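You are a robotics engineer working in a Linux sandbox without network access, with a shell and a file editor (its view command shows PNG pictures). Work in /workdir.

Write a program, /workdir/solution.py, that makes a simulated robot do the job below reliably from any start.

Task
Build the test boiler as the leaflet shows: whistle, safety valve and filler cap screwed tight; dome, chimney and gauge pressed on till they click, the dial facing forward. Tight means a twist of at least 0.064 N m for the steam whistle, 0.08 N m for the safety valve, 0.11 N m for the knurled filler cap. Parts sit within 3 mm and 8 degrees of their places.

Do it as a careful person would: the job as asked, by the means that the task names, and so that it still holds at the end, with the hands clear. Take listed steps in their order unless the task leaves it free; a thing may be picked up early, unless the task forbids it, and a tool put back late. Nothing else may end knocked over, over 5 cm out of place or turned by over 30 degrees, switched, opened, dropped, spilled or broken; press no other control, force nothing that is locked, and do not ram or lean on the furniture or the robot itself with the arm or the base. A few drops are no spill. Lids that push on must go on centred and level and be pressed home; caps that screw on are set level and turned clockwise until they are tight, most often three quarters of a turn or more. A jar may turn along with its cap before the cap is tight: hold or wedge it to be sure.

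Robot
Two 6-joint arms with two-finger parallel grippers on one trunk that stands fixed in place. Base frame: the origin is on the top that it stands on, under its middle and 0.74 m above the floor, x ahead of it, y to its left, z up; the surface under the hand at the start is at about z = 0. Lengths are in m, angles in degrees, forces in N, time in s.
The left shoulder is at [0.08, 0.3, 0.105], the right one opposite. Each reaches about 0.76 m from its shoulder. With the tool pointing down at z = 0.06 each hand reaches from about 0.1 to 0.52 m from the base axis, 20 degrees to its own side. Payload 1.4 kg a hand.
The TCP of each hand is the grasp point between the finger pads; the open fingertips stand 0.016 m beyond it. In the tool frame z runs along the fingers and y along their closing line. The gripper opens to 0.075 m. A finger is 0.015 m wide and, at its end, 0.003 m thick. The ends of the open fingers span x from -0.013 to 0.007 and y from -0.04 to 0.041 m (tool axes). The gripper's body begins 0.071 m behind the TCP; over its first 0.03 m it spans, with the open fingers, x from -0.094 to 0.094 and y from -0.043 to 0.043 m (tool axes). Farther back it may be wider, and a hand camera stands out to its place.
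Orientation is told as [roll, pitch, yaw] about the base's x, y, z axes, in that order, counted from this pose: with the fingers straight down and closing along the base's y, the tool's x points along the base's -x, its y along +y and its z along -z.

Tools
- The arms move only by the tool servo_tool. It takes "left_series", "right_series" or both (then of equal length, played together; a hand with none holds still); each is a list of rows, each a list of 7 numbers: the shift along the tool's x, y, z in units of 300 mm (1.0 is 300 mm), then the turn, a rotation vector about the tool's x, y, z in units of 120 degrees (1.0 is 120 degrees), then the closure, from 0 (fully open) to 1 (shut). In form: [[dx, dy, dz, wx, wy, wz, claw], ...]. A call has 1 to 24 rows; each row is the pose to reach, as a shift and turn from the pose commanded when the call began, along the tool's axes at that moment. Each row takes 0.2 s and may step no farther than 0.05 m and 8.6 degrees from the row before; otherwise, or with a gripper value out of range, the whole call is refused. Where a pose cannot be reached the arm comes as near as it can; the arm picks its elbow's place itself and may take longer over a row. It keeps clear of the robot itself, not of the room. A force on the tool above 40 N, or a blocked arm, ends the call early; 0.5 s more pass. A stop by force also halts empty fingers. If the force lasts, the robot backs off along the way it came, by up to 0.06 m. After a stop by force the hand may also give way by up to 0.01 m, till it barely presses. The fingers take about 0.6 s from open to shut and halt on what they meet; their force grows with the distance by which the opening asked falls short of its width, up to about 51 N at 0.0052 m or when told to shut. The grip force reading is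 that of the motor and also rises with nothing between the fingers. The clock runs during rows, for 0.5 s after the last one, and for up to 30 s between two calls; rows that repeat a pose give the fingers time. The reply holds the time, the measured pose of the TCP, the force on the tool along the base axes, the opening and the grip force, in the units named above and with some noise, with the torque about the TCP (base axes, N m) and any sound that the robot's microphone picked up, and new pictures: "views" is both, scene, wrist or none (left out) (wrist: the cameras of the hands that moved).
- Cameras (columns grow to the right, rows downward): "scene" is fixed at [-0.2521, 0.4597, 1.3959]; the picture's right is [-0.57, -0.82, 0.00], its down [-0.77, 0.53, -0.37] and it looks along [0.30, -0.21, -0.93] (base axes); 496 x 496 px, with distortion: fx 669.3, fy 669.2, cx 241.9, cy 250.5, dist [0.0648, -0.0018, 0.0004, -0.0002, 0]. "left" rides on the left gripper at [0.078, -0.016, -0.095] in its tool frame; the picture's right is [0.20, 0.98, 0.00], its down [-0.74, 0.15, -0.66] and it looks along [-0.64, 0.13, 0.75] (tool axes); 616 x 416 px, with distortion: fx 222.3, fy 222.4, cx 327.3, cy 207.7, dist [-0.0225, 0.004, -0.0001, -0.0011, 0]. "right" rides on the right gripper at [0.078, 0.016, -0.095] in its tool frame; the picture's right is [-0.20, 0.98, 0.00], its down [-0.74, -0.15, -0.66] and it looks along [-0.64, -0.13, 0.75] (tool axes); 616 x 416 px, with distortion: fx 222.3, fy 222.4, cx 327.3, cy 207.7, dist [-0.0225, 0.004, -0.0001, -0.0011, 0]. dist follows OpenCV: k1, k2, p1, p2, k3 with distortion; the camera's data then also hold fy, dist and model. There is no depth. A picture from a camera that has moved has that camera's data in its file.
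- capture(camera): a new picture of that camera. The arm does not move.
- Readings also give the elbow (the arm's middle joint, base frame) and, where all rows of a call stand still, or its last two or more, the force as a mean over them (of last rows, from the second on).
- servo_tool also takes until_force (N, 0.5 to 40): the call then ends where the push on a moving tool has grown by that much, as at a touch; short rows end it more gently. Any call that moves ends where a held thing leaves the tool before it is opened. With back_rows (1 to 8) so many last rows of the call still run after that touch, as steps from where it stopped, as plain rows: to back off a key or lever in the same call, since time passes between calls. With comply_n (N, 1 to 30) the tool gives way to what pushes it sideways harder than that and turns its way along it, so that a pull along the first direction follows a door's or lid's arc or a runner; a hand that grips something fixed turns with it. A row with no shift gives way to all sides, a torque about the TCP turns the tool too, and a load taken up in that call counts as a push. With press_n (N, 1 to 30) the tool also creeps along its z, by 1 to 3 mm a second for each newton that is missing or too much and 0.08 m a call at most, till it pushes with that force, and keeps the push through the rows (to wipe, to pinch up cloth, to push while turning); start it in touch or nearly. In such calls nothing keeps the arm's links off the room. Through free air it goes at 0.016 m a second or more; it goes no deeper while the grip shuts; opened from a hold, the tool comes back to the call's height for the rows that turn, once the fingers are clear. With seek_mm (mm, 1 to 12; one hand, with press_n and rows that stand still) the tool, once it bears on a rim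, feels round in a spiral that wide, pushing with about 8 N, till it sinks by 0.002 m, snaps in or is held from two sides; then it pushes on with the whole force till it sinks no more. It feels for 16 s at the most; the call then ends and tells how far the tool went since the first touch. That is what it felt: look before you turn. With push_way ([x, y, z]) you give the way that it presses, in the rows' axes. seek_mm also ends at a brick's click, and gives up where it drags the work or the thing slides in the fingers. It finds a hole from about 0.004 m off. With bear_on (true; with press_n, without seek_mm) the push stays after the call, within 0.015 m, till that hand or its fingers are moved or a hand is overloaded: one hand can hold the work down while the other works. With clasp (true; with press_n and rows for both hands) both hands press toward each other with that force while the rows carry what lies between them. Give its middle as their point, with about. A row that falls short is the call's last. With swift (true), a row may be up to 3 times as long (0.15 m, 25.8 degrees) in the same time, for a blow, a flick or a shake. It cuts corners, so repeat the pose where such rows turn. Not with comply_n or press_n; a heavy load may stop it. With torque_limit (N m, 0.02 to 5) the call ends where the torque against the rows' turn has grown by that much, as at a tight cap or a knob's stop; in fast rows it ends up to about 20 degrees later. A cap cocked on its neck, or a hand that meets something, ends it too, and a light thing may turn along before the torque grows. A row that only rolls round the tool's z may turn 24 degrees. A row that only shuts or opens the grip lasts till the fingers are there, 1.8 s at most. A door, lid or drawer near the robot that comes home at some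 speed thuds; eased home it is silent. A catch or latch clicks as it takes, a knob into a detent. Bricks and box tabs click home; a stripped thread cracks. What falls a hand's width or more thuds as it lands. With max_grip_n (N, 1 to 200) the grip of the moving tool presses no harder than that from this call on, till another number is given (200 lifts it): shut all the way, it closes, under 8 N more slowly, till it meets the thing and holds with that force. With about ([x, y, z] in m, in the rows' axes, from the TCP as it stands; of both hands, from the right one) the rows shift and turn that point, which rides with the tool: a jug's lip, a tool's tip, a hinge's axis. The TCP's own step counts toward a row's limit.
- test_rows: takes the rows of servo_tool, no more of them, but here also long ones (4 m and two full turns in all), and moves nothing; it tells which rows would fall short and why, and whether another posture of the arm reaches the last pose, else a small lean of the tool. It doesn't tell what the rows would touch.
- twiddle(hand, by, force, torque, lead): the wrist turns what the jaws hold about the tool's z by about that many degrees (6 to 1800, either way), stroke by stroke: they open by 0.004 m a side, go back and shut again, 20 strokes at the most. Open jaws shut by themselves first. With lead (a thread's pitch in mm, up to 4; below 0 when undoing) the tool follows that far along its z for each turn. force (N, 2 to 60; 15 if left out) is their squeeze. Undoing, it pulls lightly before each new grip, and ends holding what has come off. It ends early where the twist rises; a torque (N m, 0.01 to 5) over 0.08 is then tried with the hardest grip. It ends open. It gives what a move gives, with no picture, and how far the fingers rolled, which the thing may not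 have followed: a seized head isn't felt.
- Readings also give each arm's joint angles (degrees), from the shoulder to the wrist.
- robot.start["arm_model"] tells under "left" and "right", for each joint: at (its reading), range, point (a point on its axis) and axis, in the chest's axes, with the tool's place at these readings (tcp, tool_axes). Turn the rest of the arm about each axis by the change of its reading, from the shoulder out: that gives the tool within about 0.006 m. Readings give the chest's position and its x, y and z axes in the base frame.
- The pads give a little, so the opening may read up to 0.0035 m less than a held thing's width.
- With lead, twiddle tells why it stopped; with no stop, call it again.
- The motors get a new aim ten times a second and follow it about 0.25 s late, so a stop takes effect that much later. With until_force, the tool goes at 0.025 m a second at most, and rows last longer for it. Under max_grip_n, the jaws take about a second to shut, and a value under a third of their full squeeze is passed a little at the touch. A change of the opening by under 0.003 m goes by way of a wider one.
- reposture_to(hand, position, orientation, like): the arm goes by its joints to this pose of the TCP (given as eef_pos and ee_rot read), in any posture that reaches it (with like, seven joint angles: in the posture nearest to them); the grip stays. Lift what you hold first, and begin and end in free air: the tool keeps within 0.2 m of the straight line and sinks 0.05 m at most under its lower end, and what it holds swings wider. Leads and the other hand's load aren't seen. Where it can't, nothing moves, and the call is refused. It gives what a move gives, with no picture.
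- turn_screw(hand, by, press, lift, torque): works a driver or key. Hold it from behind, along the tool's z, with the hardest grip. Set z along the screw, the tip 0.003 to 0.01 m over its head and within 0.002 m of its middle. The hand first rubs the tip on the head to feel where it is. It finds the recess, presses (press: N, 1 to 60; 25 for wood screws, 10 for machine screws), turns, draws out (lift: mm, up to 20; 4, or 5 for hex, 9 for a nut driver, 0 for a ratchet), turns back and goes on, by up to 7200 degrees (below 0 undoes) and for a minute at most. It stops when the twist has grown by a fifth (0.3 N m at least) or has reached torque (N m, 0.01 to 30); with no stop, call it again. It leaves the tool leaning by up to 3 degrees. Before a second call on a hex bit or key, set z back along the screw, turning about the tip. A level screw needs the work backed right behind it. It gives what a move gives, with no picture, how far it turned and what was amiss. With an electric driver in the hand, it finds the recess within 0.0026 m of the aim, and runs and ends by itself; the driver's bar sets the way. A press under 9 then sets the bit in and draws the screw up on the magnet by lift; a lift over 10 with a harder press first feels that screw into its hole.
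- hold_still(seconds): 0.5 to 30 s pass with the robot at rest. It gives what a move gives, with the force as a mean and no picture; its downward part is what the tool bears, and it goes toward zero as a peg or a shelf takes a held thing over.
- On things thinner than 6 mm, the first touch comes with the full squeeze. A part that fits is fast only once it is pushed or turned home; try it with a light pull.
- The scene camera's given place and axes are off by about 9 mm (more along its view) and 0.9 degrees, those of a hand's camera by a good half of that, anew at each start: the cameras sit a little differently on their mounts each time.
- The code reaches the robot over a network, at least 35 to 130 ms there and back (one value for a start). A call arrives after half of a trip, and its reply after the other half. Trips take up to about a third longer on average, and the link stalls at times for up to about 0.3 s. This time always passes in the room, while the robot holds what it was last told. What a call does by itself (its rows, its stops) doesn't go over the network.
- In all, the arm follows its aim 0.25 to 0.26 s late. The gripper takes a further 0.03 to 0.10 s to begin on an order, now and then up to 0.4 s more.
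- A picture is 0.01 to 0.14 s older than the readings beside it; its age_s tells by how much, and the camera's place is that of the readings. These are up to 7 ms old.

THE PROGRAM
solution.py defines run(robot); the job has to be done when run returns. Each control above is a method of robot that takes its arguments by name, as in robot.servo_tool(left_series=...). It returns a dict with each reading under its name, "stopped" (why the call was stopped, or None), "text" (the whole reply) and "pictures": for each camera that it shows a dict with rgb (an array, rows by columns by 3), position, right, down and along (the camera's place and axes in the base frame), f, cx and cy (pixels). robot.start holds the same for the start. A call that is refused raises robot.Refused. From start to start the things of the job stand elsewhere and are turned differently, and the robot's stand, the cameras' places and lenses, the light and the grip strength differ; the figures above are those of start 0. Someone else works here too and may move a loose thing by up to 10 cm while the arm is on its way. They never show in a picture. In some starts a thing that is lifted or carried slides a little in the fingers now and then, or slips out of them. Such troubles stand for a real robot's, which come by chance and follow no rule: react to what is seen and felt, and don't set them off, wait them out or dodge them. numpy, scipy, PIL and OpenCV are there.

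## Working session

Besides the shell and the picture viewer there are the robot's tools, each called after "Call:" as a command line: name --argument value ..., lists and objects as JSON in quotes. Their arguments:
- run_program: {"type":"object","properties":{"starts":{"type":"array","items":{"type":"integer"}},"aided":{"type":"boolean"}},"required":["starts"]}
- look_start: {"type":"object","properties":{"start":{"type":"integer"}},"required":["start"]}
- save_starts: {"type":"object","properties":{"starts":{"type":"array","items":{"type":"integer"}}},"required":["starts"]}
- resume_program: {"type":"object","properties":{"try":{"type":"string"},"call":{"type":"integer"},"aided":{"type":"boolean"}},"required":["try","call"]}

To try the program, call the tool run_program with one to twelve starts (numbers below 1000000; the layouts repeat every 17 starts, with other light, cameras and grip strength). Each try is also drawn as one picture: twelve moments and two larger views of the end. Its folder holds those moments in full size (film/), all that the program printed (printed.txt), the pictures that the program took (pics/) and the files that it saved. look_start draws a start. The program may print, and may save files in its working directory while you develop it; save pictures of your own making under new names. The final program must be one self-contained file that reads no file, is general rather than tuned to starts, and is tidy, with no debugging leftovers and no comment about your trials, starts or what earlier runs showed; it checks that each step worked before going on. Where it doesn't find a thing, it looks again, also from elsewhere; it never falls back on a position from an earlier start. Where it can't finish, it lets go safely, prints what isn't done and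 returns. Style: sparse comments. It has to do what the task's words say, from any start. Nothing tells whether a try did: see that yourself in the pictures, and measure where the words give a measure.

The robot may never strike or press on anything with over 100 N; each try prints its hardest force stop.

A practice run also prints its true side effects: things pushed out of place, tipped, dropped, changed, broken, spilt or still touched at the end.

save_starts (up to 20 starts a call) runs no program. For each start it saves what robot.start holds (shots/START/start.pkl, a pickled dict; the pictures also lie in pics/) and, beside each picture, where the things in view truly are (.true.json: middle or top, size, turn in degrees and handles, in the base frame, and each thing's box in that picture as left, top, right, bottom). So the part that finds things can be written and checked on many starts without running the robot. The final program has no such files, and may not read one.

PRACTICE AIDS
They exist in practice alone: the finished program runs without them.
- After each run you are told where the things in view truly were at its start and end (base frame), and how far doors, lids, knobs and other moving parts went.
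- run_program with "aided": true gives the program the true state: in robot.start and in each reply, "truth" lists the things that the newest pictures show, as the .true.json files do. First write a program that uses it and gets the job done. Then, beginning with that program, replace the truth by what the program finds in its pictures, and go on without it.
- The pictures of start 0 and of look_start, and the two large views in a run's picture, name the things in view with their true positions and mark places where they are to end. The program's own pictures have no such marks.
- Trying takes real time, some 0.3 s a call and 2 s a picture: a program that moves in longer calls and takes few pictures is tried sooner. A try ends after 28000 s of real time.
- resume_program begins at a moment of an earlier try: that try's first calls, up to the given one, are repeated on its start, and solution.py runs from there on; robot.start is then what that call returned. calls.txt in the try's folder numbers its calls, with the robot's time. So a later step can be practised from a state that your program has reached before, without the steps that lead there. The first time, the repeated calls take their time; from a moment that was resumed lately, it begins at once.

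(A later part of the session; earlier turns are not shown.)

```bash
cd /workdir && cat src/i_job.py src/g_righting.py
```

```text
# ---------------------------------------------------------------- the job

# Tool poses for a first and a second look over the table: x, y and heading toward the arm's own side, and z.
LOOKOUTS = [[(.22, .3, 0, .14), (.22, .3, 45, .14), (.2, .24, 20, .14), (.165, .04, 0, .155)],
            [(.22, .3, 80, .135), (.165, .153, 0, .145), (.2, .17, -50, .15), (.28, .12, 10, .14)]]
# The large things first, for they hide the others or look like them.
SOUGHT = ('firebox', 'barrel', 'leaflet', 'burner', 'chimney', 'dome', 'valve', 'whistle', 'cap', 'gauge')
ATTEMPTS = 10
ASTRAY = spread((30, 30, 3), (.1, .1, 30))


class Job:
    def __init__(self, robot):
        self.robot, self.world = robot, World()
        self.things, self.works, self.homes = self.world.things, [], {}
        self.working, self.step, self.to_do = None, None, list(PARTS)
        self.arms = [Arm(robot, self.world, name) for name in ('left', 'right')]
        self.unsure = [arm for arm in self.arms if not arm.calibrate().good]

    # ---- getting about

    def leave(self, arm):
        """Draws the hand out to free room."""
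        for _ in range(4):
            try:
                way = Space(arm, arm.gap, arm.load).exit(arm.pose, arm.q)[0][1:]
                if way:
                    arm.move(*way, free=False)
                if arm.astray:
                    arm.dither(arm.q)
                return
            except Stopped:
                continue
        raise Trouble(f'the {arm.name} hand cannot get clear')

    def travel(self, arm, q):
        if self.working not in (None, arm):
            self.park()
        self.working = arm
        for straight in (True, False):
            try:
                arm.follow(Space(arm, arm.gap, arm.load).route(q, straight))
                dbg(arm, 'travelled', ((q - arm.q) / DEG).round(1))  #DBG
                return
            except Stopped:
                self.leave(arm)
        raise Trouble(f'the {arm.name} arm is held up on its way')

    def park(self):
        self.leave(self.working)
        self.travel(self.working, FOLDED)

    # ---- finding things

    def view_from(self, arm, q):
        """A list with the view from these joint angles; it is empty if the arm cannot get there."""
        try:
            if q is not None:
                self.travel(arm, q)
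                arm.look()
                return [arm.view]
        except Slipped:
            raise
        except Trouble as trouble:
            print(f'one look is left out: {trouble}')
        return []

    def survey(self):
        sought = [Thing(self.world, name, shift(9), np.zeros(6), ground='table' if name in ('firebox', 'leaflet') else 'tray')
                  for name in SOUGHT]
        views = []
        for lookouts in LOOKOUTS:
            for arm in self.arms:
                for x, y, yaw, z in lookouts:
                    views += self.view_from(arm, arm.posture(shift(x, y * arm.outward, z) @ turn(z=yaw * arm.outward * DEG) @ DOWN))
                    if arm in self.unsure and arm.calibrate().good:
                        self.unsure.remove(arm)
            found = [self.world.find(thing, views, on_table, least=CONVINCING * (thing.name == 'leaflet')) for thing in sought]
            sought = [thing for thing, evidence in zip(sought, found)
                      if not (evidence > CONVINCING or evidence and self.confirm(thing, views))]
            if not sought:
                self.works, self.world.backdrops = [self.things['firebox']], [view.backdrop() for view in views]
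                self.homes = {name: level(thing.pose) for name, thing in self.things.items()}
                return
        raise Hopeless('not found: ' + ', '.join(thing.name for thing in sought))

    def confirm(self, thing, views):
        """Looks closely at what seems to be the thing, if the tall leaflet's place is known, and searches again."""
        if 'leaflet' in self.things:
            views += self.look_closer(thing)
        del self.things[thing.name]
        return self.world.find(thing, views, on_table, least=CONVINCING / 2)

    def review(self, view):
        loose = [self.things[name] for name in SOUGHT if name != 'leaflet' and self.things[name].parent is None]
        moved = [thing.name for thing in loose if self.world.recheck(view, thing)]
        if moved:
            raise Trouble('moved: ' + ', '.join(moved))

    def vantages(self, arm, place):
        """Free postures that look at a place from various sides."""
        space = Space(arm, arm.gap, arm.load)
        distance = norm((place[:3, 3] - arm.chain.points[0])[:2])
        for ahead, aside, roll in ((0, 0, 0), (-.06, .06, -35), (-.06, -.06, 35), (.08, 0, 0), (0, .13, -60), (0, -.13, 60)):
            angle = bearing(arm, place) + aside / max(distance, .2)
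            if angle * arm.outward > max(bearing(arm, place) * arm.outward, 0) + .1 or distance > .7:
                angle = bearing(arm, place)
            for height, lean in ((.13, 0), (.16, 0), (.2, 15), (.24, 30)):
                goal = arm.stance(angle, np.clip(distance + ahead, .16, .42), height, lean * DEG, roll * DEG)
                q = arm.posture(goal)
                if q is not None and space.room_at(goal) > 20 * MM and arm.own_room(q) > 2 * SELF_MARGIN:
                    yield q
                    break

    def lookouts(self, place):
        arms = sorted(self.arms, key=lambda arm: norm(place[:3, 3] - arm.chain.points[0]) - .15 * (arm is self.working))
        return [(arm, q) for arm in ([self.working] if self.working.load else arms) for q in self.vantages(arm, place)]

    def glance(self, arm, q):
        """Like view_from, also taking in where the view shows the firebox and the barrel on it."""
        views = self.view_from(arm, q)
        for view, landmark in product(views, self.works):
            landmark.lost = landmark.lost and self.world.match(view, landmark).evidence < .05
            if not landmark.lost:
                self.world.spot(view, landmark)
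        return views

    def look_closer(self, thing):
        return [view for lookout in self.lookouts(thing.pose)[:3:2] for view in self.glance(*lookout)]

    def locate(self, thing):
        """Finds a thing again: looks from more and more sides, and then closely at what seems to be it."""
        self.working.look()
        place, views = thing.pose, [self.working.view]
        for lookout in self.lookouts(place):
            views += self.glance(*lookout)
            if not thing.lost:
                return
            thing.jolt, thing.ground = None, 'table' if thing.name == 'firebox' else 'tray'
            if len(views) > 2 and self.world.find(thing, views[-4:], around(thing, .12 + .025 * len(views)), 4, 0.):
                closer = self.look_closer(thing)
                thing.lost = True
                if self.world.find(thing, views[-3:] + closer, around(thing, .04), 4, .15):
                    return
                thing.forget(place, ASTRAY)
        raise Hopeless(f'the {thing.name} is not to be found')

    # ---- building

    def free_places(self, part):
        """Places on the part's tray, at or between those where things stood at first, nearest to the firebox first."""
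        homes = [self.homes[other.name][:3, 3] for other in PARTS if other is part or not (other.foot or part.foot)]
        taken = np.array([thing.middle for thing in self.things.values() if thing.name != part.name])
        places = [(a + b) / 2 for a, b in combinations_with_replacement(homes, 2) if norm(a - b) < .11]
        if part.name == 'burner':
            along = self.homes['barrel'][:3, 0]
            places += [homes[0] + k * along * (along @ (self.homes['barrel'][:3, 3] - homes[0])) for k in (1, 2)]
        places = [place for place in places if norm((taken - place)[:, :2]).min() > .04]
        return sorted(places, key=lambda place: norm(place - self.works[0].pose[:3, 3]))

    def stopovers(self, part):
        for place, yaw in product(self.free_places(part), (0, 45, -45, 90, -90, 180) if part.name == 'gauge' else (0,)):
            yield shift(*place) @ turn(z=heading(self.homes[part.name]) + yaw * DEG)

    def plan_righting(self, part):
        thing, yaws = self.things[part.name], [0.]
        if part.round:
            thing.spin(np.arctan2(-thing.pose[2, 0], thing.pose[2, 1]))
            self.world.assume(None, thing, thing.pose, spread(ANY, (ANY, ANY, .1)))
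            yaws = [yaw for yaw in np.arange(6) * 30 * DEG if abs((thing.pose @ turn(z=yaw))[2, 0]) < .15]
        k, plan, goal = righting(self.arms, part, [thing.pose @ turn(z=yaw) for yaw in yaws], self.free_places(part)[:6])
        thing.spin(yaws[k])
        return Step(self, part, plan, goal)

    def plan(self, part):
        """The step that seats the part; if it has fallen, or no grasp serves well, a step that leads up to that."""
        if self.things[part.name].fallen:
            return self.plan_righting(part)
        start, seat = self.things[part.name].pose, self.things[part.base].pose @ part.seat
        plan, stopover = choose(self.arms, part, start, seat), None
        value = 2 * plan.value if plan else 0.
        for place in self.stopovers(part):
            if value > .3 or not choose(self.arms, part, None, seat, 1.2 * value + .01):
                break
            first = choose(self.arms, part, start, place, value)
            second = first and choose(self.arms, part, place @ turn(z=first.spin), seat, value)
            if second:
                plan, stopover, value = first, place @ turn(z=first.spin), min(first.value, second.value)
        if plan is None:
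            raise Stuck(f'no arm can take the {part.name} to its place')
        return Step(self, part, plan, stopover)

    def drop(self):
        """Takes in that the load has fallen out of the fingers."""
        arm, thing = self.working, self.working.load
        arm.load, arm.push, thing.steady, thing.lost = None, np.zeros(3), False, True
        thing.forget(shift(*thing.pose[:2, 3]) @ turn(z=heading(thing.pose)), ASTRAY)
        arm.grip(FULL_GAP if thing.name == 'barrel' else opening_for(arm.held))

    def recover(self):
        """Gets back to empty hands in free room, with the places of all things known."""
        for _ in range(3):
            try:
                self.leave(self.working)
                for thing in [thing for thing in self.things.values() if thing.lost]:
                    self.locate(thing)
                if self.working.load:
                    self.step.put_back()
                    self.leave(self.working)
                return
            except Slipped:
                self.drop()
            except Trouble as trouble:
                print(trouble)
        raise Hopeless('the hand cannot be freed')

    def check_barrel(self):
        barrel = self.things['barrel']
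        barrel.loosen(spread((.3, .3, 0), (0, 0, .15)))
        barrel.jolt = doubts(spread(3, 4))
        before = self.world.snapshot()
        fit = self.working.look(*self.works)[-1]
        off = between(PARTS[1].seat, barrel.local)
        dbg(self.working, 'barrel', fs([fit]), vec(off))  #DBG
        if fit.jolted and norm(off / spread(4, 8)) > 1:
            print('the barrel seems to have shifted on its cradles')
        elif fit.jolted:
            self.world.restore(before)
        barrel.jolt = None

    def build(self):
        while self.to_do:
            part, stuck = self.to_do[0], False
            for _ in range(ATTEMPTS):
                try:
                    self.step = self.plan(part)
                    dbg(self.step, 'PLAN', part.name, vec(untwist(self.step.grasp)), round(self.step.spin / DEG), 'relay' if self.step.stopover is not None else '')  #DBG
                    if self.step.carry_out():
                        break
                except Trouble as trouble:
                    print(trouble)
                    dbg(self.working, 'TROUBLE', trouble)  #DBG
                    if isinstance(trouble, Slipped):
                        self.drop()
                    if isinstance(trouble, Stuck):
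                        if stuck:
                            raise Hopeless(f'the {part.name} cannot be taken')
                        stuck = self.things[part.name].lost = True
                    self.recover()
            else:
                raise Hopeless(f'the {part.name} could not be fitted')
            self.to_do.pop(0)
            if part.name == 'barrel':
                self.works.append(self.things['barrel'])
            elif part.base == 'barrel':
                self.check_barrel()
            save(self.robot, (self, None), part.name + '_done')  #DBG

    def finish(self):
        """Lets go of anything still held, low over what is beneath it, and folds the arm away."""
        arm = self.working
        if arm is None:
            return
        try:
            if arm.load:
                self.step.put_back()
        except Trouble:
            with suppress(Trouble):
                arm.send(arm.line([above(arm.pose, -arm.load.pose[2, 3])], .3), until_force=10)
        arm.load, arm.push = None, np.zeros(3)
        with suppress(Trouble):
            arm.grip(max(arm.opening, min(arm.gap + 12 * MM, FULL_GAP)))
            self.park()


def run(robot):
    robot = Spy(robot)  #DBG
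    job = Job(robot)
    try:
        job.survey()
        save(robot, (job, None), 'surveyed')  #DBG
        job.build()
    except Exception as trouble:
        print(f'giving up: {trouble}')
        dbg(None, 'GIVING UP', trouble)  #DBG
        __import__('traceback').print_exc(file=sys.stdout)  #DBG
    job.finish()
    print('not done: ' + ', '.join(part.name for part in job.to_do) if job.to_do else 'the boiler is built')
    robot.dump(), flush()  #DBG
# ---------------------------------------------------------------- setting a fallen part upright

# The gripper's body must pass over the trays' rims.
RIMS = 15 * MM


def rolling_holds(arms, part):
    """The grasps by which a part can be rolled about its x."""
    (height, bite), holds = part.girth, []
    for arm, side, angle in product(arms, part.sides, np.arange(-180, 180, 5) * DEG):
        across, along = abs(np.sin(side.yaw)) > .999, abs(np.cos(side.yaw)) > .999
        if across or along and abs(wrap(angle, np.pi)) < (1 if side.rights else 31) * DEG:
            contact = shift(z=height * MM) @ turn(z=side.yaw) @ turn(x=0. if across else angle) @ DOWN
            holds.append(Plan(arm, side, contact, contact @ turn(y=angle * across) @ shift(z=bite * MM - FINGER_TIP), 0., 0.))
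    return holds


def righting(arms, part, starts, places):
    """The first of the fewest regrasps that set the part upright: which start, the plan, and where to set the part down.

    The hand leans one way to take the part and the other way to set it down; a small tilt that is left rights itself.
    """
    holds = rolling_holds(arms, part)
    spots = [shift(*place) @ turn(z=yaw * DEG) for place in places for yaw in range(0, 360, 20)]

    @lru_cache(None)
    def space(arm, gap):
        return Space(arm, gap, without=[arm.world.things[part.name]])

    def headroom(goal):
        return (apply(goal, PALM)[:, 2].min() - RIMS) / .012 if goal[2, 2] < -.5 else 0.

    def worth(hold, T):
        goal = T @ hold.grasp
        if headroom(goal) <= 0:
            return 0.
        return min(headroom(goal), ease(space(hold.arm, opening_for(hold.side.width)), [goal, above(goal, 15 * MM)], 6 * MM))

    def taking(T, steps):
        best = .003, None, None
        for k, hold in enumerate(holds):
            value = worth(hold, T) if headroom(T @ hold.grasp) > 0 and fits(k, steps) else 0.
            if value > best[0] and min(value, setting(k, steps)[0]) > best[0]:
                best = min(value, setting(k, steps)[0]), hold, setting(k, steps)[1]
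        return best

    @lru_cache(None)
    def fits(k, steps):
        """The rolls at which this hold can set the part down, each with the roll to which it then settles."""
        rolls = [(rest + tilt, rest) for tilt in (0, 6, -6, 12, -12) for rest in ((0,), (90, -90), (90, -90, 180))[steps]]
        return [pair for pair in rolls if headroom(spots[0] @ rolled(part.name, pair[0])[1] @ holds[k].grasp) > 0]

    @lru_cache(None)
    def onward(spot, rest, steps):
        return taking(spots[spot] @ rolled(part.name, rest)[1], steps)[0]

    @lru_cache(None)
    def setting(k, steps):
        best = 0., None
        for (roll, rest), spot in product(fits(k, steps), range(len(spots))):
            T, share = spots[spot] @ rolled(part.name, roll)[1], 1 - abs(roll - rest) / 24
            if best[0] < .35 * share:
                value = worth(holds[k], T) * share
                value = min(value, onward(spot, rest, steps - 1)) if steps and value > best[0] else value
                best = (value, T) if value > best[0] else best
        return best

    ways = []
    for steps, (k, start) in product(range(3), enumerate(starts)):
        value, hold, goal = taking(start, steps)
        ways += [(value / 4 ** steps, k, hold, goal)] if hold else []
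        if ways and value > .05:
            break
    if not ways:
        raise Stuck(f'the {part.name} has fallen where no arm can set it up')
    return max(ways, key=lambda way: way[0])[1:]
```

```bash
cd /workdir && cat src/b_vision.py src/f_parts.py
```

```text
# ---------------------------------------------------------------- pictures

class Picture:
    def __init__(self, shot, last_row=9999):
        self.rgb = shot['rgb']
        self.size = np.array(self.rgb.shape[1::-1])
        self.focal = np.array([shot['f'], shot.get('fy', shot['f'])])
        self.centre = np.array([shot['cx'], shot['cy']])
        self.lens = np.array(shot.get('dist', np.zeros(5)), float)
        axes = np.array([shot['right'], shot['down'], shot['along']]).T
        self.given = pose(Rotation.from_matrix(axes).as_matrix(), shot['position'])
        r, g, b = np.moveaxis(self.rgb.astype(np.float32) / 255, 2, 0)
        self.look = np.dstack([2 * np.sqrt(.3 * r + .59 * g + .11 * b + .02),
                               2 * (r - g) / (r + g + .15), 1.2 * (g - b) / (g + b + .15)])
        self.hidden, self.slopes = np.zeros(self.rgb.shape[:2], bool), {}
        self.hidden[last_row:] = True

    def project(self, X):
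        x, y = np.moveaxis(np.clip(X[..., :2] / np.maximum(X[..., 2:], 1e-3), -2.5, 2.5), -1, 0)
        k1, k2, p1, p2, k3 = self.lens
        r2 = x * x + y * y
        g = 1 + r2 * (k1 + r2 * (k2 + r2 * k3))
        return np.stack([x * g + 2 * p1 * x * y + p2 * (r2 + 2 * x * x),
                         y * g + 2 * p2 * x * y + p1 * (r2 + 2 * y * y)], -1) * self.focal + self.centre

    def rays(self, pixels):
        u = cv2.undistortPoints((np.reshape(pixels, (-1, 1, 2)) - self.centre) / self.focal, np.eye(3), self.lens)
        return unit(np.c_[u[:, 0], np.ones(len(u))])

    def shows(self, pixels):
        u = np.clip(pixels.round().astype(int), 0, self.size - 1)
        return ((u > 2) & (u < self.size - 3)).all(-1) & ~self.hidden[u[..., 1], u[..., 0]]

    def sample(self, pixels):
        return cv2.remap(self.look, pixels.astype(np.float32), None, cv2.INTER_LINEAR, borderMode=cv2.BORDER_REPLICATE)

    def gradients(self, blur):
        """Blurred unit gradients of the three channels, and their direction regardless of sign."""
        if blur not in self.slopes:
            smooth = cv2.GaussianBlur(self.look, (0, 0), .8)
            gx, gy = (cv2.Sobel(smooth, cv2.CV_32F, dx, 1 - dx) / 8 for dx in (1, 0))
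            size = np.sqrt((gx ** 2 + gy ** 2).sum(2, keepdims=True) + .04 ** 2)
            gx, gy = gx / size, gy / size
            g = np.dstack([gx, gy, (gx ** 2 - gy ** 2).sum(2), 2 * (gx * gy).sum(2)])
            g[self.hidden] = 0
            g = cv2.GaussianBlur(g, (0, 0), blur) * np.float32(np.hypot(1, blur / 1.5))
            g[[0, -1]] = g[:, [0, -1]] = 0
            self.slopes[blur] = g
        return self.slopes[blur]

    def slopes_at(self, pixels, blur):
        u = np.clip(pixels + .5, 0, self.size - 1).astype(int)
        return self.gradients(blur)[u[..., 1], u[..., 0]]

    def without(self, items, margin=3):
        """A copy in which these shapes, at their poses in the camera's frame, are blanked out."""
        rest, mask = copy.copy(self), np.zeros(self.hidden.shape, np.uint8)
        for shape, T in items:
            for X in (apply(T, points) for points in shape.pieces):
                if (X[:, 2] > .015).any():
                    cv2.fillConvexPoly(mask, cv2.convexHull(self.project(X[X[:, 2] > .015]).astype(np.int32)), 1)
        rest.hidden, rest.slopes = self.hidden | (cv2.dilate(mask, np.ones((2 * margin + 1,) * 2)) > 0), {}
        return rest

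    def hide_grey(self, shape, T):
        """Blanks out what hangs in from the top without colour, within a shape that roughly holds it."""
        grey = abs(cv2.GaussianBlur(self.look, (0, 0), 1.2)[..., 1:]).sum(2) < .25
        grey = cv2.morphologyEx(grey.astype(np.uint8), cv2.MORPH_CLOSE, np.ones((5, 21)))
        hanging = np.logical_and.accumulate((grey > 0) & self.without([(shape, T)]).hidden)
        self.hidden |= cv2.dilate(hanging.astype(np.uint8), np.ones((7, 7))) > 0


def wanted_slopes(across, change):
    """What Picture.gradients holds at edges with these directions and changes of colour."""
    x, y = across[..., :1], across[..., 1:]
    return np.concatenate([.6 * change * x, .6 * change * y, .4 * (x * x - y * y), .8 * x * y], -1, dtype=np.float32)


class Outline:
    """The edges that a shape at T (in the camera's frame) shows, with other shapes around it."""

    def __init__(self, picture, shape, T, others=(), ground='table'):
        self.picture, self.T = picture, T
        facing = ((inv(T)[:3, 3] - shape.points)[:, None] * shape.flanks).sum(2) > 0
        i = np.flatnonzero((facing[:, 0] ^ facing[:, 1]) | (facing[:, 0] & shape.sharp))
        X = apply(T, shape.points[i])
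        pixels = picture.project(X)
        along = picture.project(apply(T, shape.points[i] + shape.steps[i])) - pixels
        keep = (X[:, 2] > .015) & picture.shows(pixels) & (i * .618034 % 1 < norm(along) / 1.5)
        i, X, pixels, across = i[keep], X[keep], pixels[keep], unit(along[keep, ::-1] * [1, -1])
        n = len(i)
        depth, stuff, normal = np.full(3 * n, 9.), np.full(3 * n, STUFFS.index(ground)), np.zeros((3 * n, 3))
        if n:
            rays = np.vstack([unit(X), picture.rays(pixels - .6 * across), picture.rays(pixels + .6 * across)])
            for other, at in [(shape, T), *others]:
                d, face = other.cast(inv(at)[:3, 3], rays @ at[:3, :3])
                near = d < depth
                depth[near], stuff[near] = d[near], other.stuff[face[near]]
                normal[near] = other.normals[face[near]] @ at[:3, :3].T
        depth, stuff, normal = depth.reshape(3, n), stuff.reshape(3, n), normal.reshape(3, n, 3)
        keep = (stuff[1] != stuff[2]) | ((normal[1] * normal[2]).sum(1) < .85) | (abs(depth[1] - depth[2]) > .008)
        keep &= depth[0] > norm(X) - .4 * MM
        self.index, self.pixels, self.across = i[keep], pixels[keep], across[keep]
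        self.points = shape.points[self.index]
        change = COLOURS[stuff[2, keep]] - COLOURS[stuff[1, keep]]
        self.change, self.contrast = unit(change), np.clip(norm(change) / .5, .2, 1)

    def __len__(self):
        return len(self.index)

    def flow(self):
        """Pixel motion of each edge point for the six motions of the shape."""
        moved = [self.picture.project(apply(self.T @ twist(e * 1e-5), self.points)) for e in np.eye(6)]
        return (np.stack(moved, 2) - self.pixels[..., None]) / 1e-5

    def peaks(self, reach):
        """Offsets and weights of the picture's strongest edges across each edge point."""
        s = np.arange(-reach - .5, reach + .51, .5)
        line = self.pixels[:, None] + s[:, None] * self.across[:, None]
        aside = self.across[:, None, ::-1] * [.8, -.8]
        look = sum(self.picture.sample(line + k * aside) for k in (-1, 0, 1)) / 3
        slope = look[:, 2:] - look[:, :-2]
        size = norm(slope)
        agrees = np.clip(.35 + (slope * self.change[:, None]).sum(2) / (size + 1e-6), .03, 1)
        agrees = np.where(self.change.any(1)[:, None], agrees, .7)
        a, b, c = size[:, :-2], size[:, 1:-1], size[:, 2:]
        weight = ((b >= a) & (b > c)) * agrees[:, 1:-1] * b ** 2 / (b ** 2 + .09 ** 2)
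        offset = s[2:-2] + .5 * np.clip((a - c) / (2 * (a - 2 * b + c) - 1e-9), -.5, .5)
        best = np.argsort(-weight, 1)[:, :6]
        return np.take_along_axis(offset, best, 1), np.take_along_axis(weight, best, 1)

    def rate(self, pixels, pick, blur):
        """How well the picked edge points match the picture when moved to each row of pixels."""
        wanted = wanted_slopes(self.across[pick], self.change[pick])
        return self.picture.slopes_at(pixels, blur).reshape(len(pixels), -1) @ wanted.ravel() / len(pick)

    def some(self, count):
        return np.unique(np.linspace(0, len(self) - 1, count).astype(int))


def pull(offsets, weights, moved, width):
    near = weights * np.exp(-.5 * ((offsets - moved[:, None]) / width) ** 2)
    total = near.sum(1)
    return (near * offsets).sum(1) / (total + 1e-9), np.minimum(total, 1)


class Fit:
    """Moves a shape from `start` onto the picture's edges, under a prior around `expected`."""

    def __init__(self, draw, start, expected, cov, widths):
        self.T, self.score, self.count, self.merit, self.surprise = start, 0., 0, -9., 0.
        prior = np.linalg.inv(cov)
        for width in widths:
            edges = draw(self.T)
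            if len(edges) < 12:
                self.score = 0.
                return
            offsets, weights = edges.peaks(int(2 * width + 2))
            J = np.einsum('nij,ni->nj', edges.flow(), edges.across)
            away, x = between(expected, self.T), np.zeros(6)
            for k in range(6):
                target, hit = pull(offsets, weights, J @ x, width * (1 - .06 * k))
                trust = hit / (hit + .15) * .15 / min(width, 1.5) ** 2
                self.info = J.T @ (J * trust[:, None])
                x = np.linalg.solve(self.info + prior, J.T @ (trust * target) - prior @ away)
            self.T, self.score, self.count = self.T @ twist(x), np.average(hit, weights=edges.contrast), len(edges)
        self.surprise = np.sqrt((away + x) @ prior @ (away + x))
        self.merit = self.score - .004 * self.surprise ** 2


def track(draw, expected, cov):
    """Searches the likely poses along the directions that show most, then refines the best of them."""
    edges = draw(expected)
    if len(edges) < 12:
        return Fit(draw, expected, expected, cov, [1])
    pick, root = edges.some(120), np.linalg.cholesky(cov)
    flow = edges.flow()[pick] @ root
    power, ways = np.linalg.eigh(np.einsum('nij,nik->jk', flow, flow) / len(pick))
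    reach = 3 * np.sqrt(np.maximum(power, 0))
    if reach[-1] < 2.5:
        return Fit(draw, expected, expected, cov, (1.2, .8))
    pitch = 1.5
    while np.prod(2 * np.round(reach / pitch) + 1) > 20000:
        pitch *= 1.2
    axes = [np.linspace(-3, 3, 2 * n + 1) if n else [0.] for n in np.round(reach / pitch).astype(int)]
    z = np.stack(np.meshgrid(*axes, indexing='ij'), -1).reshape(-1, 6) @ ways.T
    z = z[norm(z) < 4.2]
    blur, moves = max(1., round(pitch * .6)), flow.reshape(-1, 6).T
    rates = np.concatenate([edges.rate(edges.pixels[pick] + (part @ moves).reshape(len(part), -1, 2), pick, blur)
                            for part in np.array_split(z, len(z) // 2000 + 1)]) - .003 * norm(z) ** 2
    widths = [w for w in (5, 3.2, 2) if w < 1.2 * pitch] + [1.4, 1., .8]
    fits, top = [], rates.max()
    while len(fits) < 3 and rates.max() >= top - .2 * abs(top):
        best = z[rates.argmax()]
        fits.append(Fit(draw, expected @ twist(root @ best), expected, cov, widths))
        rates[norm((z - best) @ ways * reach / 3) < 2 * pitch] = -9
    return max(fits, key=lambda fit: fit.merit)


def tint(picture, shape, T, others):
    """The share of a shape's visible surface that has the right colour in the picture; gloss may have any."""
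    rim = picture.project(apply(T, shape.points[::5]))
    pixels = np.stack(np.meshgrid(*np.linspace(rim.min(0), rim.max(0), 24).T), -1).reshape(-1, 2)
    rays = picture.rays(pixels)
    depth, face = shape.cast(inv(T)[:3, 3], rays @ T[:3, :3])
    seen = (depth < 9) & picture.shows(pixels) & (shape.stuff[face] != STUFFS.index('gloss'))
    for other, at in others:
        seen &= other.cast(inv(at)[:3, 3], rays @ at[:3, :3])[0] > depth
    miss = (picture.sample(pixels[None])[0] - COLOURS[shape.stuff[face]]) / [1, .2, .2]
    return (np.exp(-.5 * norm(miss) ** 2) @ seen + 4) / (seen.sum() + 10)


# ---------------------------------------------------------------- searching whole pictures

PLAIN = Picture(dict(rgb=np.zeros((700, 700, 3)), f=222, cx=350, cy=350, position=(0, 0, 0),
                     right=(1, 0, 0), down=(0, 1, 0), along=(0, 0, 1)))
ASPECT = 18 * DEG
FLOORS = dict(table=0., tray=4 * MM, wood=14 * MM)


@lru_cache(None)
def aspect(shape, ground, azimuth, slant):
    """Points, directions and changes of colour along the edges that a shape shows from one side."""
    distance = .2 + .3 * norm(np.ptp(shape.bounds, axis=0))
    eye = shift(*shape.bounds.mean(0)) @ turn(z=azimuth * ASPECT) @ turn(y=slant * ASPECT) @ shift(z=distance) @ DOWN
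    edges = Outline(PLAIN, shape, inv(eye), ground=ground)
    weight = np.cumsum(edges.contrast)
    pick = np.searchsorted(weight, (np.arange(120) + .5) * weight[-1] / 120)
    return edges.points[pick] - shape.bounds.mean(0), shape.steps[edges.index[pick]], edges.change[pick]


def rate_places(picture, camera, thing, places, blur, skip):
    """How well the picture shows the thing standing at each place: x, y and z of its middle, and its yaw."""
    rates, back, away = np.zeros(len(places)), inv(camera), camera[:3, 3] - places[:, :3]
    azimuths = np.round((np.arctan2(away[:, 1], away[:, 0]) - places[:, 3]) % (2 * np.pi) / ASPECT).astype(int)
    keys = 100 * azimuths + np.round(np.arccos(unit(away)[:, 2]) / ASPECT).astype(int)
    for key in np.unique(keys):
        points, steps, change = (a[::skip] for a in aspect(thing.shape, thing.ground, key // 100, key % 100))
        for i in np.array_split(np.flatnonzero(keys == key), (keys == key).sum() // 2000 + 1):
            R = (back[:3, :3] @ Rotation.from_rotvec(places[i, 3:] * [0, 0, 1]).as_matrix()).transpose(0, 2, 1)
            X, run = points @ R + apply(back, places[i, :3])[:, None], steps @ R
            across = unit((run[..., :2] * X[..., 2:] - X[..., :2] * run[..., 2:])[..., ::-1] * [1e6, -1e6])
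            rates[i] = np.einsum('nkc,nkc->n', picture.slopes_at(picture.project(X), blur), wanted_slopes(across, change))
    return rates * skip / 120


def places_shown(picture, camera, thing):
    """Places for an upright thing all over the picture, a few pixels apart, and the blur that bridges them."""
    size = np.ptp(thing.shape.bounds, axis=0)
    pitch = int(min(2.3 + norm(size) / .035, 11))
    pixels = np.mgrid[:picture.size[0]:pitch, :picture.size[1]:pitch].reshape(2, -1).T
    rays = picture.rays(pixels) @ camera[:3, :3].T
    ranges = (FLOORS[thing.ground] + size[2] / 2 - camera[2, 3]) / np.minimum(rays[:, 2], -.01)
    busy = cv2.blur(norm(picture.gradients(1)[..., :6]), (6 * pitch, 6 * pitch))[pixels[:, 1], pixels[:, 0]]
    keep = (ranges < .42 + .6 * norm(size)) & (busy > .1)
    middles, facing = (camera[:3, 3] + rays * ranges[:, None])[keep], np.arctan2(rays[keep, 1], rays[keep, 0])
    turns = np.linspace(0, thing.period, int(thing.period * size[:2].max() / (4 * MM * pitch)) + 1, endpoint=False)
    return np.c_[np.repeat(middles, len(turns), 0), (facing[:, None] + turns).ravel()], round(pitch * .6)


def scan(shots, thing, places, blur):
    """The best few of the places, as rates and poses, going by all of these pictures and their cameras."""
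    for skip, keep in ((4, 1500), (1, 100)):
        rates = sum(rate_places(picture, camera, thing, places, blur, skip) for picture, camera in shots)
        best = np.argsort(-rates)[:keep]
        places, rates = places[best], rates[best]
    found = []
    for place, rate in zip(places, rates):
        T = shift(*place[:3]) @ turn(z=place[3]) @ shift(*-thing.shape.bounds.mean(0))
        if len(found) < 3 and not any(alike(thing, T, other) for _, other in found):
            found.append((rate, T))
    return found


def alike(thing, A, B):
    """Whether two poses of a thing differ little, except perhaps by half a turn."""
    near = norm((A - B)[:2, 3]) < 10 * MM + .1 * np.ptp(thing.shape.bounds[:, 0])
    return near and (not thing.period or abs(wrap(heading(A) - heading(B), np.pi)) < .5)

# ---------------------------------------------------------------- the parts and how to hold them

FINGER_TIP = 16 * MM
ALL_ROUND = range(0, 360, 15)
TURNS = 4


def above(T, height):
    return shift(z=height) @ T


def level(T):
    return shift(*T[:3, 3]) @ turn(z=heading(T))


class Side:
    """A way to close the jaws on a part: their yaw, its width there, and whether they set it upright and turn it."""

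    def __init__(self, yaw, width, rights=True, turns=True):
        self.yaw, self.width, self.rights = yaw * DEG, width * MM, rights
        self.play = spread((ANY, .3, ANY), (.4 if rights else ANY, ANY, .4 if turns else ANY))


class Foot:
    """The half size of a part that lies between lips, how far inside them to aim, and the pitch that clears the far one."""

    def __init__(self, half, leeway, pitch):
        self.half, self.leeway, self.pitch = np.array(half) * MM, np.array(leeway) * MM, pitch


class Part:
    """Where a part belongs, how deep it engages, and the ways to hold it; `girth` is the hold and bite after a fall."""

    def __init__(self, name, base, seat, depth, hold, girth, sides, spins, leans=(0, 10, -10, 20, -20, 30), banks=(0,),
                 bite=7, force=200, weight=0., torque=None, pitch=0., clicks=False, foot=None):
        self.name, self.base, self.seat, self.depth = name, base, shift(*np.array(seat) * MM), depth * MM
        self.spins, self.force, self.weight, self.torque, self.clicks = spins, force, weight, torque, clicks
        self.round, self.release = len(spins) > 2, (10 if torque else 7) * MM
        self.tilts = sorted(((lean, bank) for lean in leans for bank in banks), key=norm)
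        self.hold, self.bite, self.girth, self.sides, self.foot = hold, bite * MM, girth, sides, foot
        self.lead, self.thread = pitch * MM / (2 * np.pi), TURNS * pitch * MM
        self.free = 8 * MM - self.thread if torque else 5 * MM

    def contact(self, side, bank):
        return shift(z=self.hold * MM) @ turn(z=side.yaw) @ turn(x=bank * DEG) @ DOWN

    def grasp(self, contact, lean=0):
        return contact @ turn(y=lean * DEG) @ shift(z=self.bite - FINGER_TIP)


def both(yaw, width, **more):
    return [Side(yaw, width, **more), Side(yaw + 180, width, **more)]


def fitting(name, hold, girth, width, **more):
    sides = [Side(yaw, width, turns=False) for yaw in ALL_ROUND]
    return Part(name, 'barrel', (STUDS[name][0], 0, BUSH_Z), STUDS[name][2], hold, girth, sides, ALL_ROUND, **more)


PARTS = [
    Part('burner', 'firebox', (WORKS_X, 0, PLATE_Z), 4.6, 16, (9, 3), both(90, 54) + both(0, 30), (0, 180), force=25,
         foot=Foot((27, 15), (3, 3), 5)),
    Part('barrel', 'firebox', (WORKS_X, 0, CRADLE_Z), 6.8, AXIS_Z, (AXIS_Z, 8), both(0, 56, rights=False), (0,),
         (0, 10, -10, 20, -20), (0, 10, -10, 18, -18), bite=11, weight=6., foot=Foot((86, 22), (7, 4), 3)),
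    fitting('whistle', 24, (28, 2), 12, torque=.064, pitch=1.),
    fitting('valve', 24, (27, 2.5), 14, torque=.08, pitch=1.25),
    fitting('cap', 16, (13, 3), 21.3, torque=.11, pitch=1.5, force=40),
    fitting('dome', 14.5, (13, 4), 29.6, clicks=True),
    fitting('chimney', 22, (45, 5), 21.6, clicks=True),
    Part('gauge', 'firebox', (*POST_AT, COLLAR_Z), 8, 29.1, (29.1, 2.5), both(0, 12) + both(90, 31, rights=False), (0,),
         banks=(0, 12, -12, 18, 24, -24, 30, -30), bite=5, clicks=True)]


Plan = namedtuple('Plan', 'arm side contact grasp spin value')


def ease(space, goals, enough):
    """From 0 to 1, how freely the hand stands at all of the goals; 0 if it cannot."""
    arm, worst = space.arm, 1.
    for goal in goals:
        q = arm.posture(goal, LEAST_SPARE)
        if q is None:
            return 0.
        worst = min(worst, (arm.own_room(q) - SELF_MARGIN) / .02, (space.room_at(goal) - 1.5 * MM) / enough,
                    (arm.spare(q) - LEAST_SPARE) / (5 * DEG), (arm.chain.limits[5, 1] - abs(q[5])) / (25 * DEG))
        if worst < -.4:
            return 0.
    return worst if worst > .1 else .1 * np.exp(10 * (worst - .1))


def opening_for(width):
    return min(width + 18 * MM, FULL_GAP)


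def bearing(arm, T):
    return np.arctan2(*(T[:3, 3] - arm.chain.points[0])[1::-1])


def askew(arm, T):
    return abs(wrap(heading(T) - bearing(arm, T)))


def choose(arms, part, start, seat, best_value=0.):
    """The easiest way to take the part from the start (None: any) to the seat with one grasp, if one beats the value."""
    best = None

    @lru_cache(None)
    def space(arm, gap):
        return Space(arm, gap, without=[arm.world.things[part.name]])

    for lean, bank in part.tilts:
        worth = 1 / (1 + np.hypot(lean, bank) / 25)
        for arm in arms:
            setting = {}
            for side in part.sides:
                if bank and side.rights:
                    continue
                contact, width = part.contact(side, bank), side.width
                grasp = part.grasp(contact, lean)
                if worth <= best_value:
                    return best
                taking = 1.
                if start is not None:
                    at = level(start) @ grasp
                    taking = ease(space(arm, opening_for(width)), [at, above(at, 15 * MM)], 8 * MM) * (1 - .03 * askew(arm, at))
                if taking * worth <= best_value:
                    continue
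                for spin in part.spins:
                    goal = seat @ turn(z=spin * DEG) @ grasp
                    key = round(heading(goal) / DEG) % 360 if part.round else (spin, side)
                    if key not in setting:
                        goals = [above(goal, part.depth + 6 * MM), goal]
                        if part.torque:
                            goals += [seat @ turn(z=(spin + t) * DEG) @ part.grasp(contact, min(lean, 0)) for t in (-25, 25)]
                        setting[key] = ease(space(arm, width + part.release), goals, 2 * MM if part.name == 'burner' else 6 * MM)
                    value = min(taking, setting[key]) * worth * (1 - .1 * askew(arm, goal))
                    if value > best_value:
                        best, best_value = Plan(arm, side, contact, grasp, spin * DEG, value), value
    return best
```

```bash
cd /workdir && cat src/e_space.py; cat /tmp/p195.py; echo ------; cat /tmp/p199.py; echo ------; cat /tmp/r1.py; echo -----; cat dev/rp2.py; echo ----; cat /tmp/m1.py
```

```text
# ---------------------------------------------------------------- free space

PALM = np.vstack([skin([box('', (-94, 40), (-43, 43), (-71, -130)), box('', (40, 96), (-43, 43), (-78, -130))], 16),
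                  skin([cone('', 60, (-160, -290), (-44, 0), sides=8)], 50)])
WAY_MARGIN = 16 * MM
SIDESTEPS = [twist(sign * step) for step in np.diag(spread((5, 2, 5), 3))[:5] for sign in (1, -1)]


class Space:
    """The room that a hand has, at one opening and with what it carries, among the things as they now stand.

    Without the thing that it grasps, the slot between the fingers counts as solid too, for they shut there.
    """

    def __init__(self, arm, gap, load=None, without=()):
        self.arm = arm
        self.cloud = np.vstack([skin(finger_solids(gap / MM), 7), PALM])
        if without:
            self.cloud = np.vstack([self.cloud, skin(finger_solids(0)[1:2], 7)])
        if load:
            self.cloud = np.vstack([self.cloud, apply(load.local, load.hull.points[::4])])
        self.blocks = [(t.hull, inv(t.pose)) for t in arm.world.things.values() if t is not load and t not in without]
        self.rims = (20 if load else 5) * MM

    def room_at(self, T):
        cloud = apply(T, self.cloud)
        low = cloud[:, 2].min()
        room = min(max(low - self.rims, min(low, 5 * MM)), .04)
        for hull, back in self.blocks:
            points = apply(back, cloud)
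            near = ((points > hull.bounds[0] - room) & (points < hull.bounds[1] + room)).all(1)
            if near.any():
                room = min(room, hull.distance(points[near]).min())
        return room

    def leg(self, a, b):
        step = between(self.arm.chain.forward(a)[0], self.arm.chain.forward(b)[0])
        count = int(max(norm(step[:3]) / .025, norm(step[3:]) / (6 * DEG), abs(b - a).max() / (6 * DEG))) + 1
        return [a + (b - a) * k / count for k in range(1, count + 1)]

    def passable(self, path, ends):
        """Near its ends a way may be as tight as they are; farther off it must keep the full margin."""
        for q in path:
            T = self.arm.bent(q, np.zeros(6))[0]
            far = [norm(T[:3, 3] - at) for at, _, _ in ends]
            if self.arm.own_room(q) < min(SELF_MARGIN, *(own + .05 * d - MM for d, (_, _, own) in zip(far, ends))):
                return False
            if self.room_at(T) < min(WAY_MARGIN, *(room + .15 * d - MM for d, (_, room, _) in zip(far, ends))):
                return False
        return True

    def end(self, q):
        T = self.arm.bent(q, np.zeros(6))[0]
        return T[:3, 3], self.room_at(T), self.arm.own_room(q)

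    def exit(self, start, q, wanted=20 * MM):
        """Tool poses that lead from a tight place out to free room, straight up if that will do, and the joints there."""
        least, own = min(self.room_at(start), 4 * MM) - MM, min(self.arm.own_room(q), SELF_MARGIN) - MM
        spare = min(SPARE, self.arm.spare(q) - .3 * DEG)
        queue, seen, best, best_room = [(0., 0, [start], q)], set(), ([start], q), -np.inf
        while queue and len(seen) < 600 and best_room < wanted:
            _, _, path, q = heapq.heappop(queue)
            T = path[-1]
            key = tuple((between(start, T) / spread((3, 1.5, 3), 2)).round())
            if key in seen:
                continue
            seen.add(key)
            room = self.room_at(T)
            q = self.arm.solve(T, q, np.zeros(6), spare) if room > least else None
            if q is None or self.arm.own_room(q) < own:
                continue
            if room > best_room + .5 * MM:
                best, best_room = (path, q), room
            for k, U in enumerate([above(T, 5 * MM)] + [T @ step for step in SIDESTEPS]):
                aside = norm((U - start)[:2, 3]) + .06 * norm(between(start, U)[3:])
                heapq.heappush(queue, (.3 * aside - U[2, 3] - 2 * room, 20 * len(seen) + k, path + [U], q))
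        return best

    def route(self, goal, straight=True):
        """A clear joint path from where the arm is, straight or by way of raised postures."""
        arm, start = self.arm, self.arm.q
        ends, known = [self.end(start), self.end(goal)], {}

        def clear(a, b):
            key = a.tobytes() + b.tobytes()
            if key not in known:
                known[key] = self.passable([a + (b - a) * t for t in fractions(2 * len(self.leg(a, b)))], ends)
            return known[key]

        def raised(t):
            middle = start + (goal - start) * t
            return [np.r_[middle[0], q[1:5], middle[5]] for q in arm.cruising]

        ways = [[]] * straight + [[v] for t in (0, .25, .5, .75, 1) for v in raised(t)]
        ways += [[v, w] for v in raised(0) for w in raised(1)]
        ways.sort(key=lambda way: norm(np.diff([start, *way, goal], axis=0) * [1, 1, 1, .6, .6, .3]).sum())
        for way in ways:
            legs = list(zip([start, *way], [*way, goal]))
            if all(clear(a, b) for a, b in legs):
                path = [q for a, b in legs for q in self.leg(a, b) + [b]][:-1]
                if arm.allows(path):
                    return path
        raise Trouble(f'the {arm.name} arm finds no way to its goal')


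def fractions(count):
    """Even steps from 0 to 1, in an order that meets an obstacle early."""
    return sorted(np.arange(1, count + 1) / count, key=lambda t: (t * count * .618034) % 1)


exec(open('/workdir/dev/pv.py').read())
run='040_start195'; job=pv_survey(run,195); w=job.world; F=pv_files(run); th=job.things['burner']
for n in (45,48,50):
    v=pv_view(job,F[n]); print(n,v.arm.gap,fs([w.spot(v,t) for t in (job.things['barrel'],th)]))
th.lost=True; th.forget(shift(*th.pose[:2,3])@turn(z=heading(th.pose)),ASTRAY); place=th.pose
V=[pv_view(job,F[n]) for n in (62,65,69)]
LINES.clear(); print(w.find(th,V,around(th,.195),4,0.),whereabouts(th)); print('\n'.join(sorted(LINES,key=lambda l:-float(l.split('ev ')[1].split()[0]))[:8]))
C=[pv_view(job,F[n]) for n in (73,76)]; th.lost=True
LINES.clear(); print(w.find(th,V+C,around(th,.04),4,.15),whereabouts(th)); print('\n'.join(sorted(LINES,key=lambda l:-float(l.split('ev ')[1].split()[0]))[:10]))
cv2.imwrite('/workdir/v/a.png',np.hstack([cv2.imread(F[n])[:310] for n in (53,55)]))
------
exec(open('/workdir/dev/pv.py').read())
run='040_start199'; job=pv_survey(run,199); w=job.world; F=pv_files(run); th=job.things['burner']
v=pv_view(job,F[42])
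try: job.review(v)
except Trouble as e: print(e,whereabouts(th))
for n in (50,53,55,59,62):
    v=pv_view(job,F[n]); fits=[w.spot(v,t) for t in (job.things['barrel'],th)]; print(n,v.arm.gap,fs(fits),'shown %.2f'%fits[1].shown,whereabouts(th))
------
exec(open('/workdir/dev/rp2.py').read())
job=pv_survey('040_start195',195); w=job.world; th=job.things['burner']; part=PARTS[0]
print([ (p/MM).round() for p in job.free_places(part)])
for roll in (160,-160,180):
    b=w.snapshot(); t=time.time()
    th.forget(shift(.108,.450,.004)@turn(z=-92*DEG)@rolled('burner',roll)[1],spread(1,1))
    print(roll,whereabouts(th),chain(job,part,th),'%.0fs'%(time.time()-t),flush=True); w.restore(b)
-----
exec(open('/workdir/dev/pv.py').read())
def chain(job,part,th):
    out=[]
    try:
        for _ in range(5):
            s=job.plan(part)
            if not th.fallen: out.append('relay' if s.stopover is not None else 'ok'); break
            a=th.pose@s.grasp; g=s.stopover@s.grasp; r=np.arctan2(s.stopover[2,1],s.stopover[2,2])/DEG
            out.append('%s w%d lean %d>%d roll %d at %s'%(s.arm.name[0],s.width/MM,np.arccos(-a[2,2])/DEG,np.arccos(-g[2,2])/DEG,round(r),(s.stopover[:2,3]/MM).round()))
            rest=int(round(r/90)*90); th.forget(s.stopover@inv(rolled(part.name,int(round(r)))[1])@rolled(part.name,rest)[1],spread(1,1))
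    except (Hopeless,Trouble) as e: out.append('FAIL '+str(e)[-22:])
    return out
----
exec(open('/workdir/dev/rp2.py').read())
run,st=sys.argv[1],int(sys.argv[1][-3:]); job=pv_survey(run,st); w=job.world; part=PARTS[0]; th=job.things['burner']
xs,ys=np.arange(.1,.55,.003),np.arange(.75,-.75,-.003); P=np.stack(np.meshgrid(xs[::-1],ys,[0],indexing='ij'),-1)[:,:,0]
acc=np.zeros(P.shape); n=np.zeros(P.shape[:2])
for v in w.backdrops:
    with v.recalled(): X=apply(inv(v.camera.pose),P)
    u=v.picture.project(X); ok=v.picture.shows(u)&(X[...,2]>.05)&(norm(X)<.45)
    acc+=cv2.remap(v.picture.rgb,u.astype(np.float32),None,cv2.INTER_LINEAR)*ok[...,None]; n+=ok
im=cv2.resize((acc/np.maximum(n,1)[...,None]).astype(np.uint8)[...,::-1],None,fx=2.5,fy=2.5)
holds=[h for h in rolling_holds(job.arms,part) if h.side.width>.04]
sp={a:Space(a,opening_for(.054),without=[th]) for a in job.arms}
def worth(h,T):
    g=T@h.grasp; hr=(apply(g,PALM)[:,2].min()-RIMS)/.012 if g[2,2]<-.5 else 0
    return 0 if hr<=0 else min(hr,ease(sp[h.arm],[g,above(g,.015)],.006))
def hr(h,T):
    g=T@h.grasp; return g[2,2]<-.5 and apply(g,PALM)[:,2].min()>RIMS
for a,b in ((180,90),(90,0),(180,-90),(-90,0)):
    print(a,b,[(t,[(round(h.side.yaw/DEG),round(np.arccos(-(rolled('burner',a)[1]@h.grasp)[2,2])/DEG)) for h in holds if h.arm is job.arms[0] and hr(h,rolled('burner',a)[1]) and hr(h,rolled('burner',b+t)[1])]) for t in (0,6,-6,12,-12,18,-18)])
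for x in np.arange(.2,.45,.04):
  for y in np.arange(-.66,.67,.06):
    best=0
    for yaw in range(0,360,20):
        S=shift(x,y,0)@turn(z=yaw*DEG)
        for h in holds:
            if hr(h,rolled('burner',180)[1]) and hr(h,rolled('burner',108)[1]):
                v=worth(h,S@rolled('burner',180)[1])
                if v>best: best=max(best,min(v,worth(h,S@rolled('burner',108)[1])))
    if best>.003: cv2.putText(im,'%d'%(100*best),(int((.75-y)/.003*2.5)-8,int((.55-x)/.003*2.5)+4),0,.4,(0,0,255),1)
cv2.imwrite(f'/workdir/v/m{st}.png',im)
```

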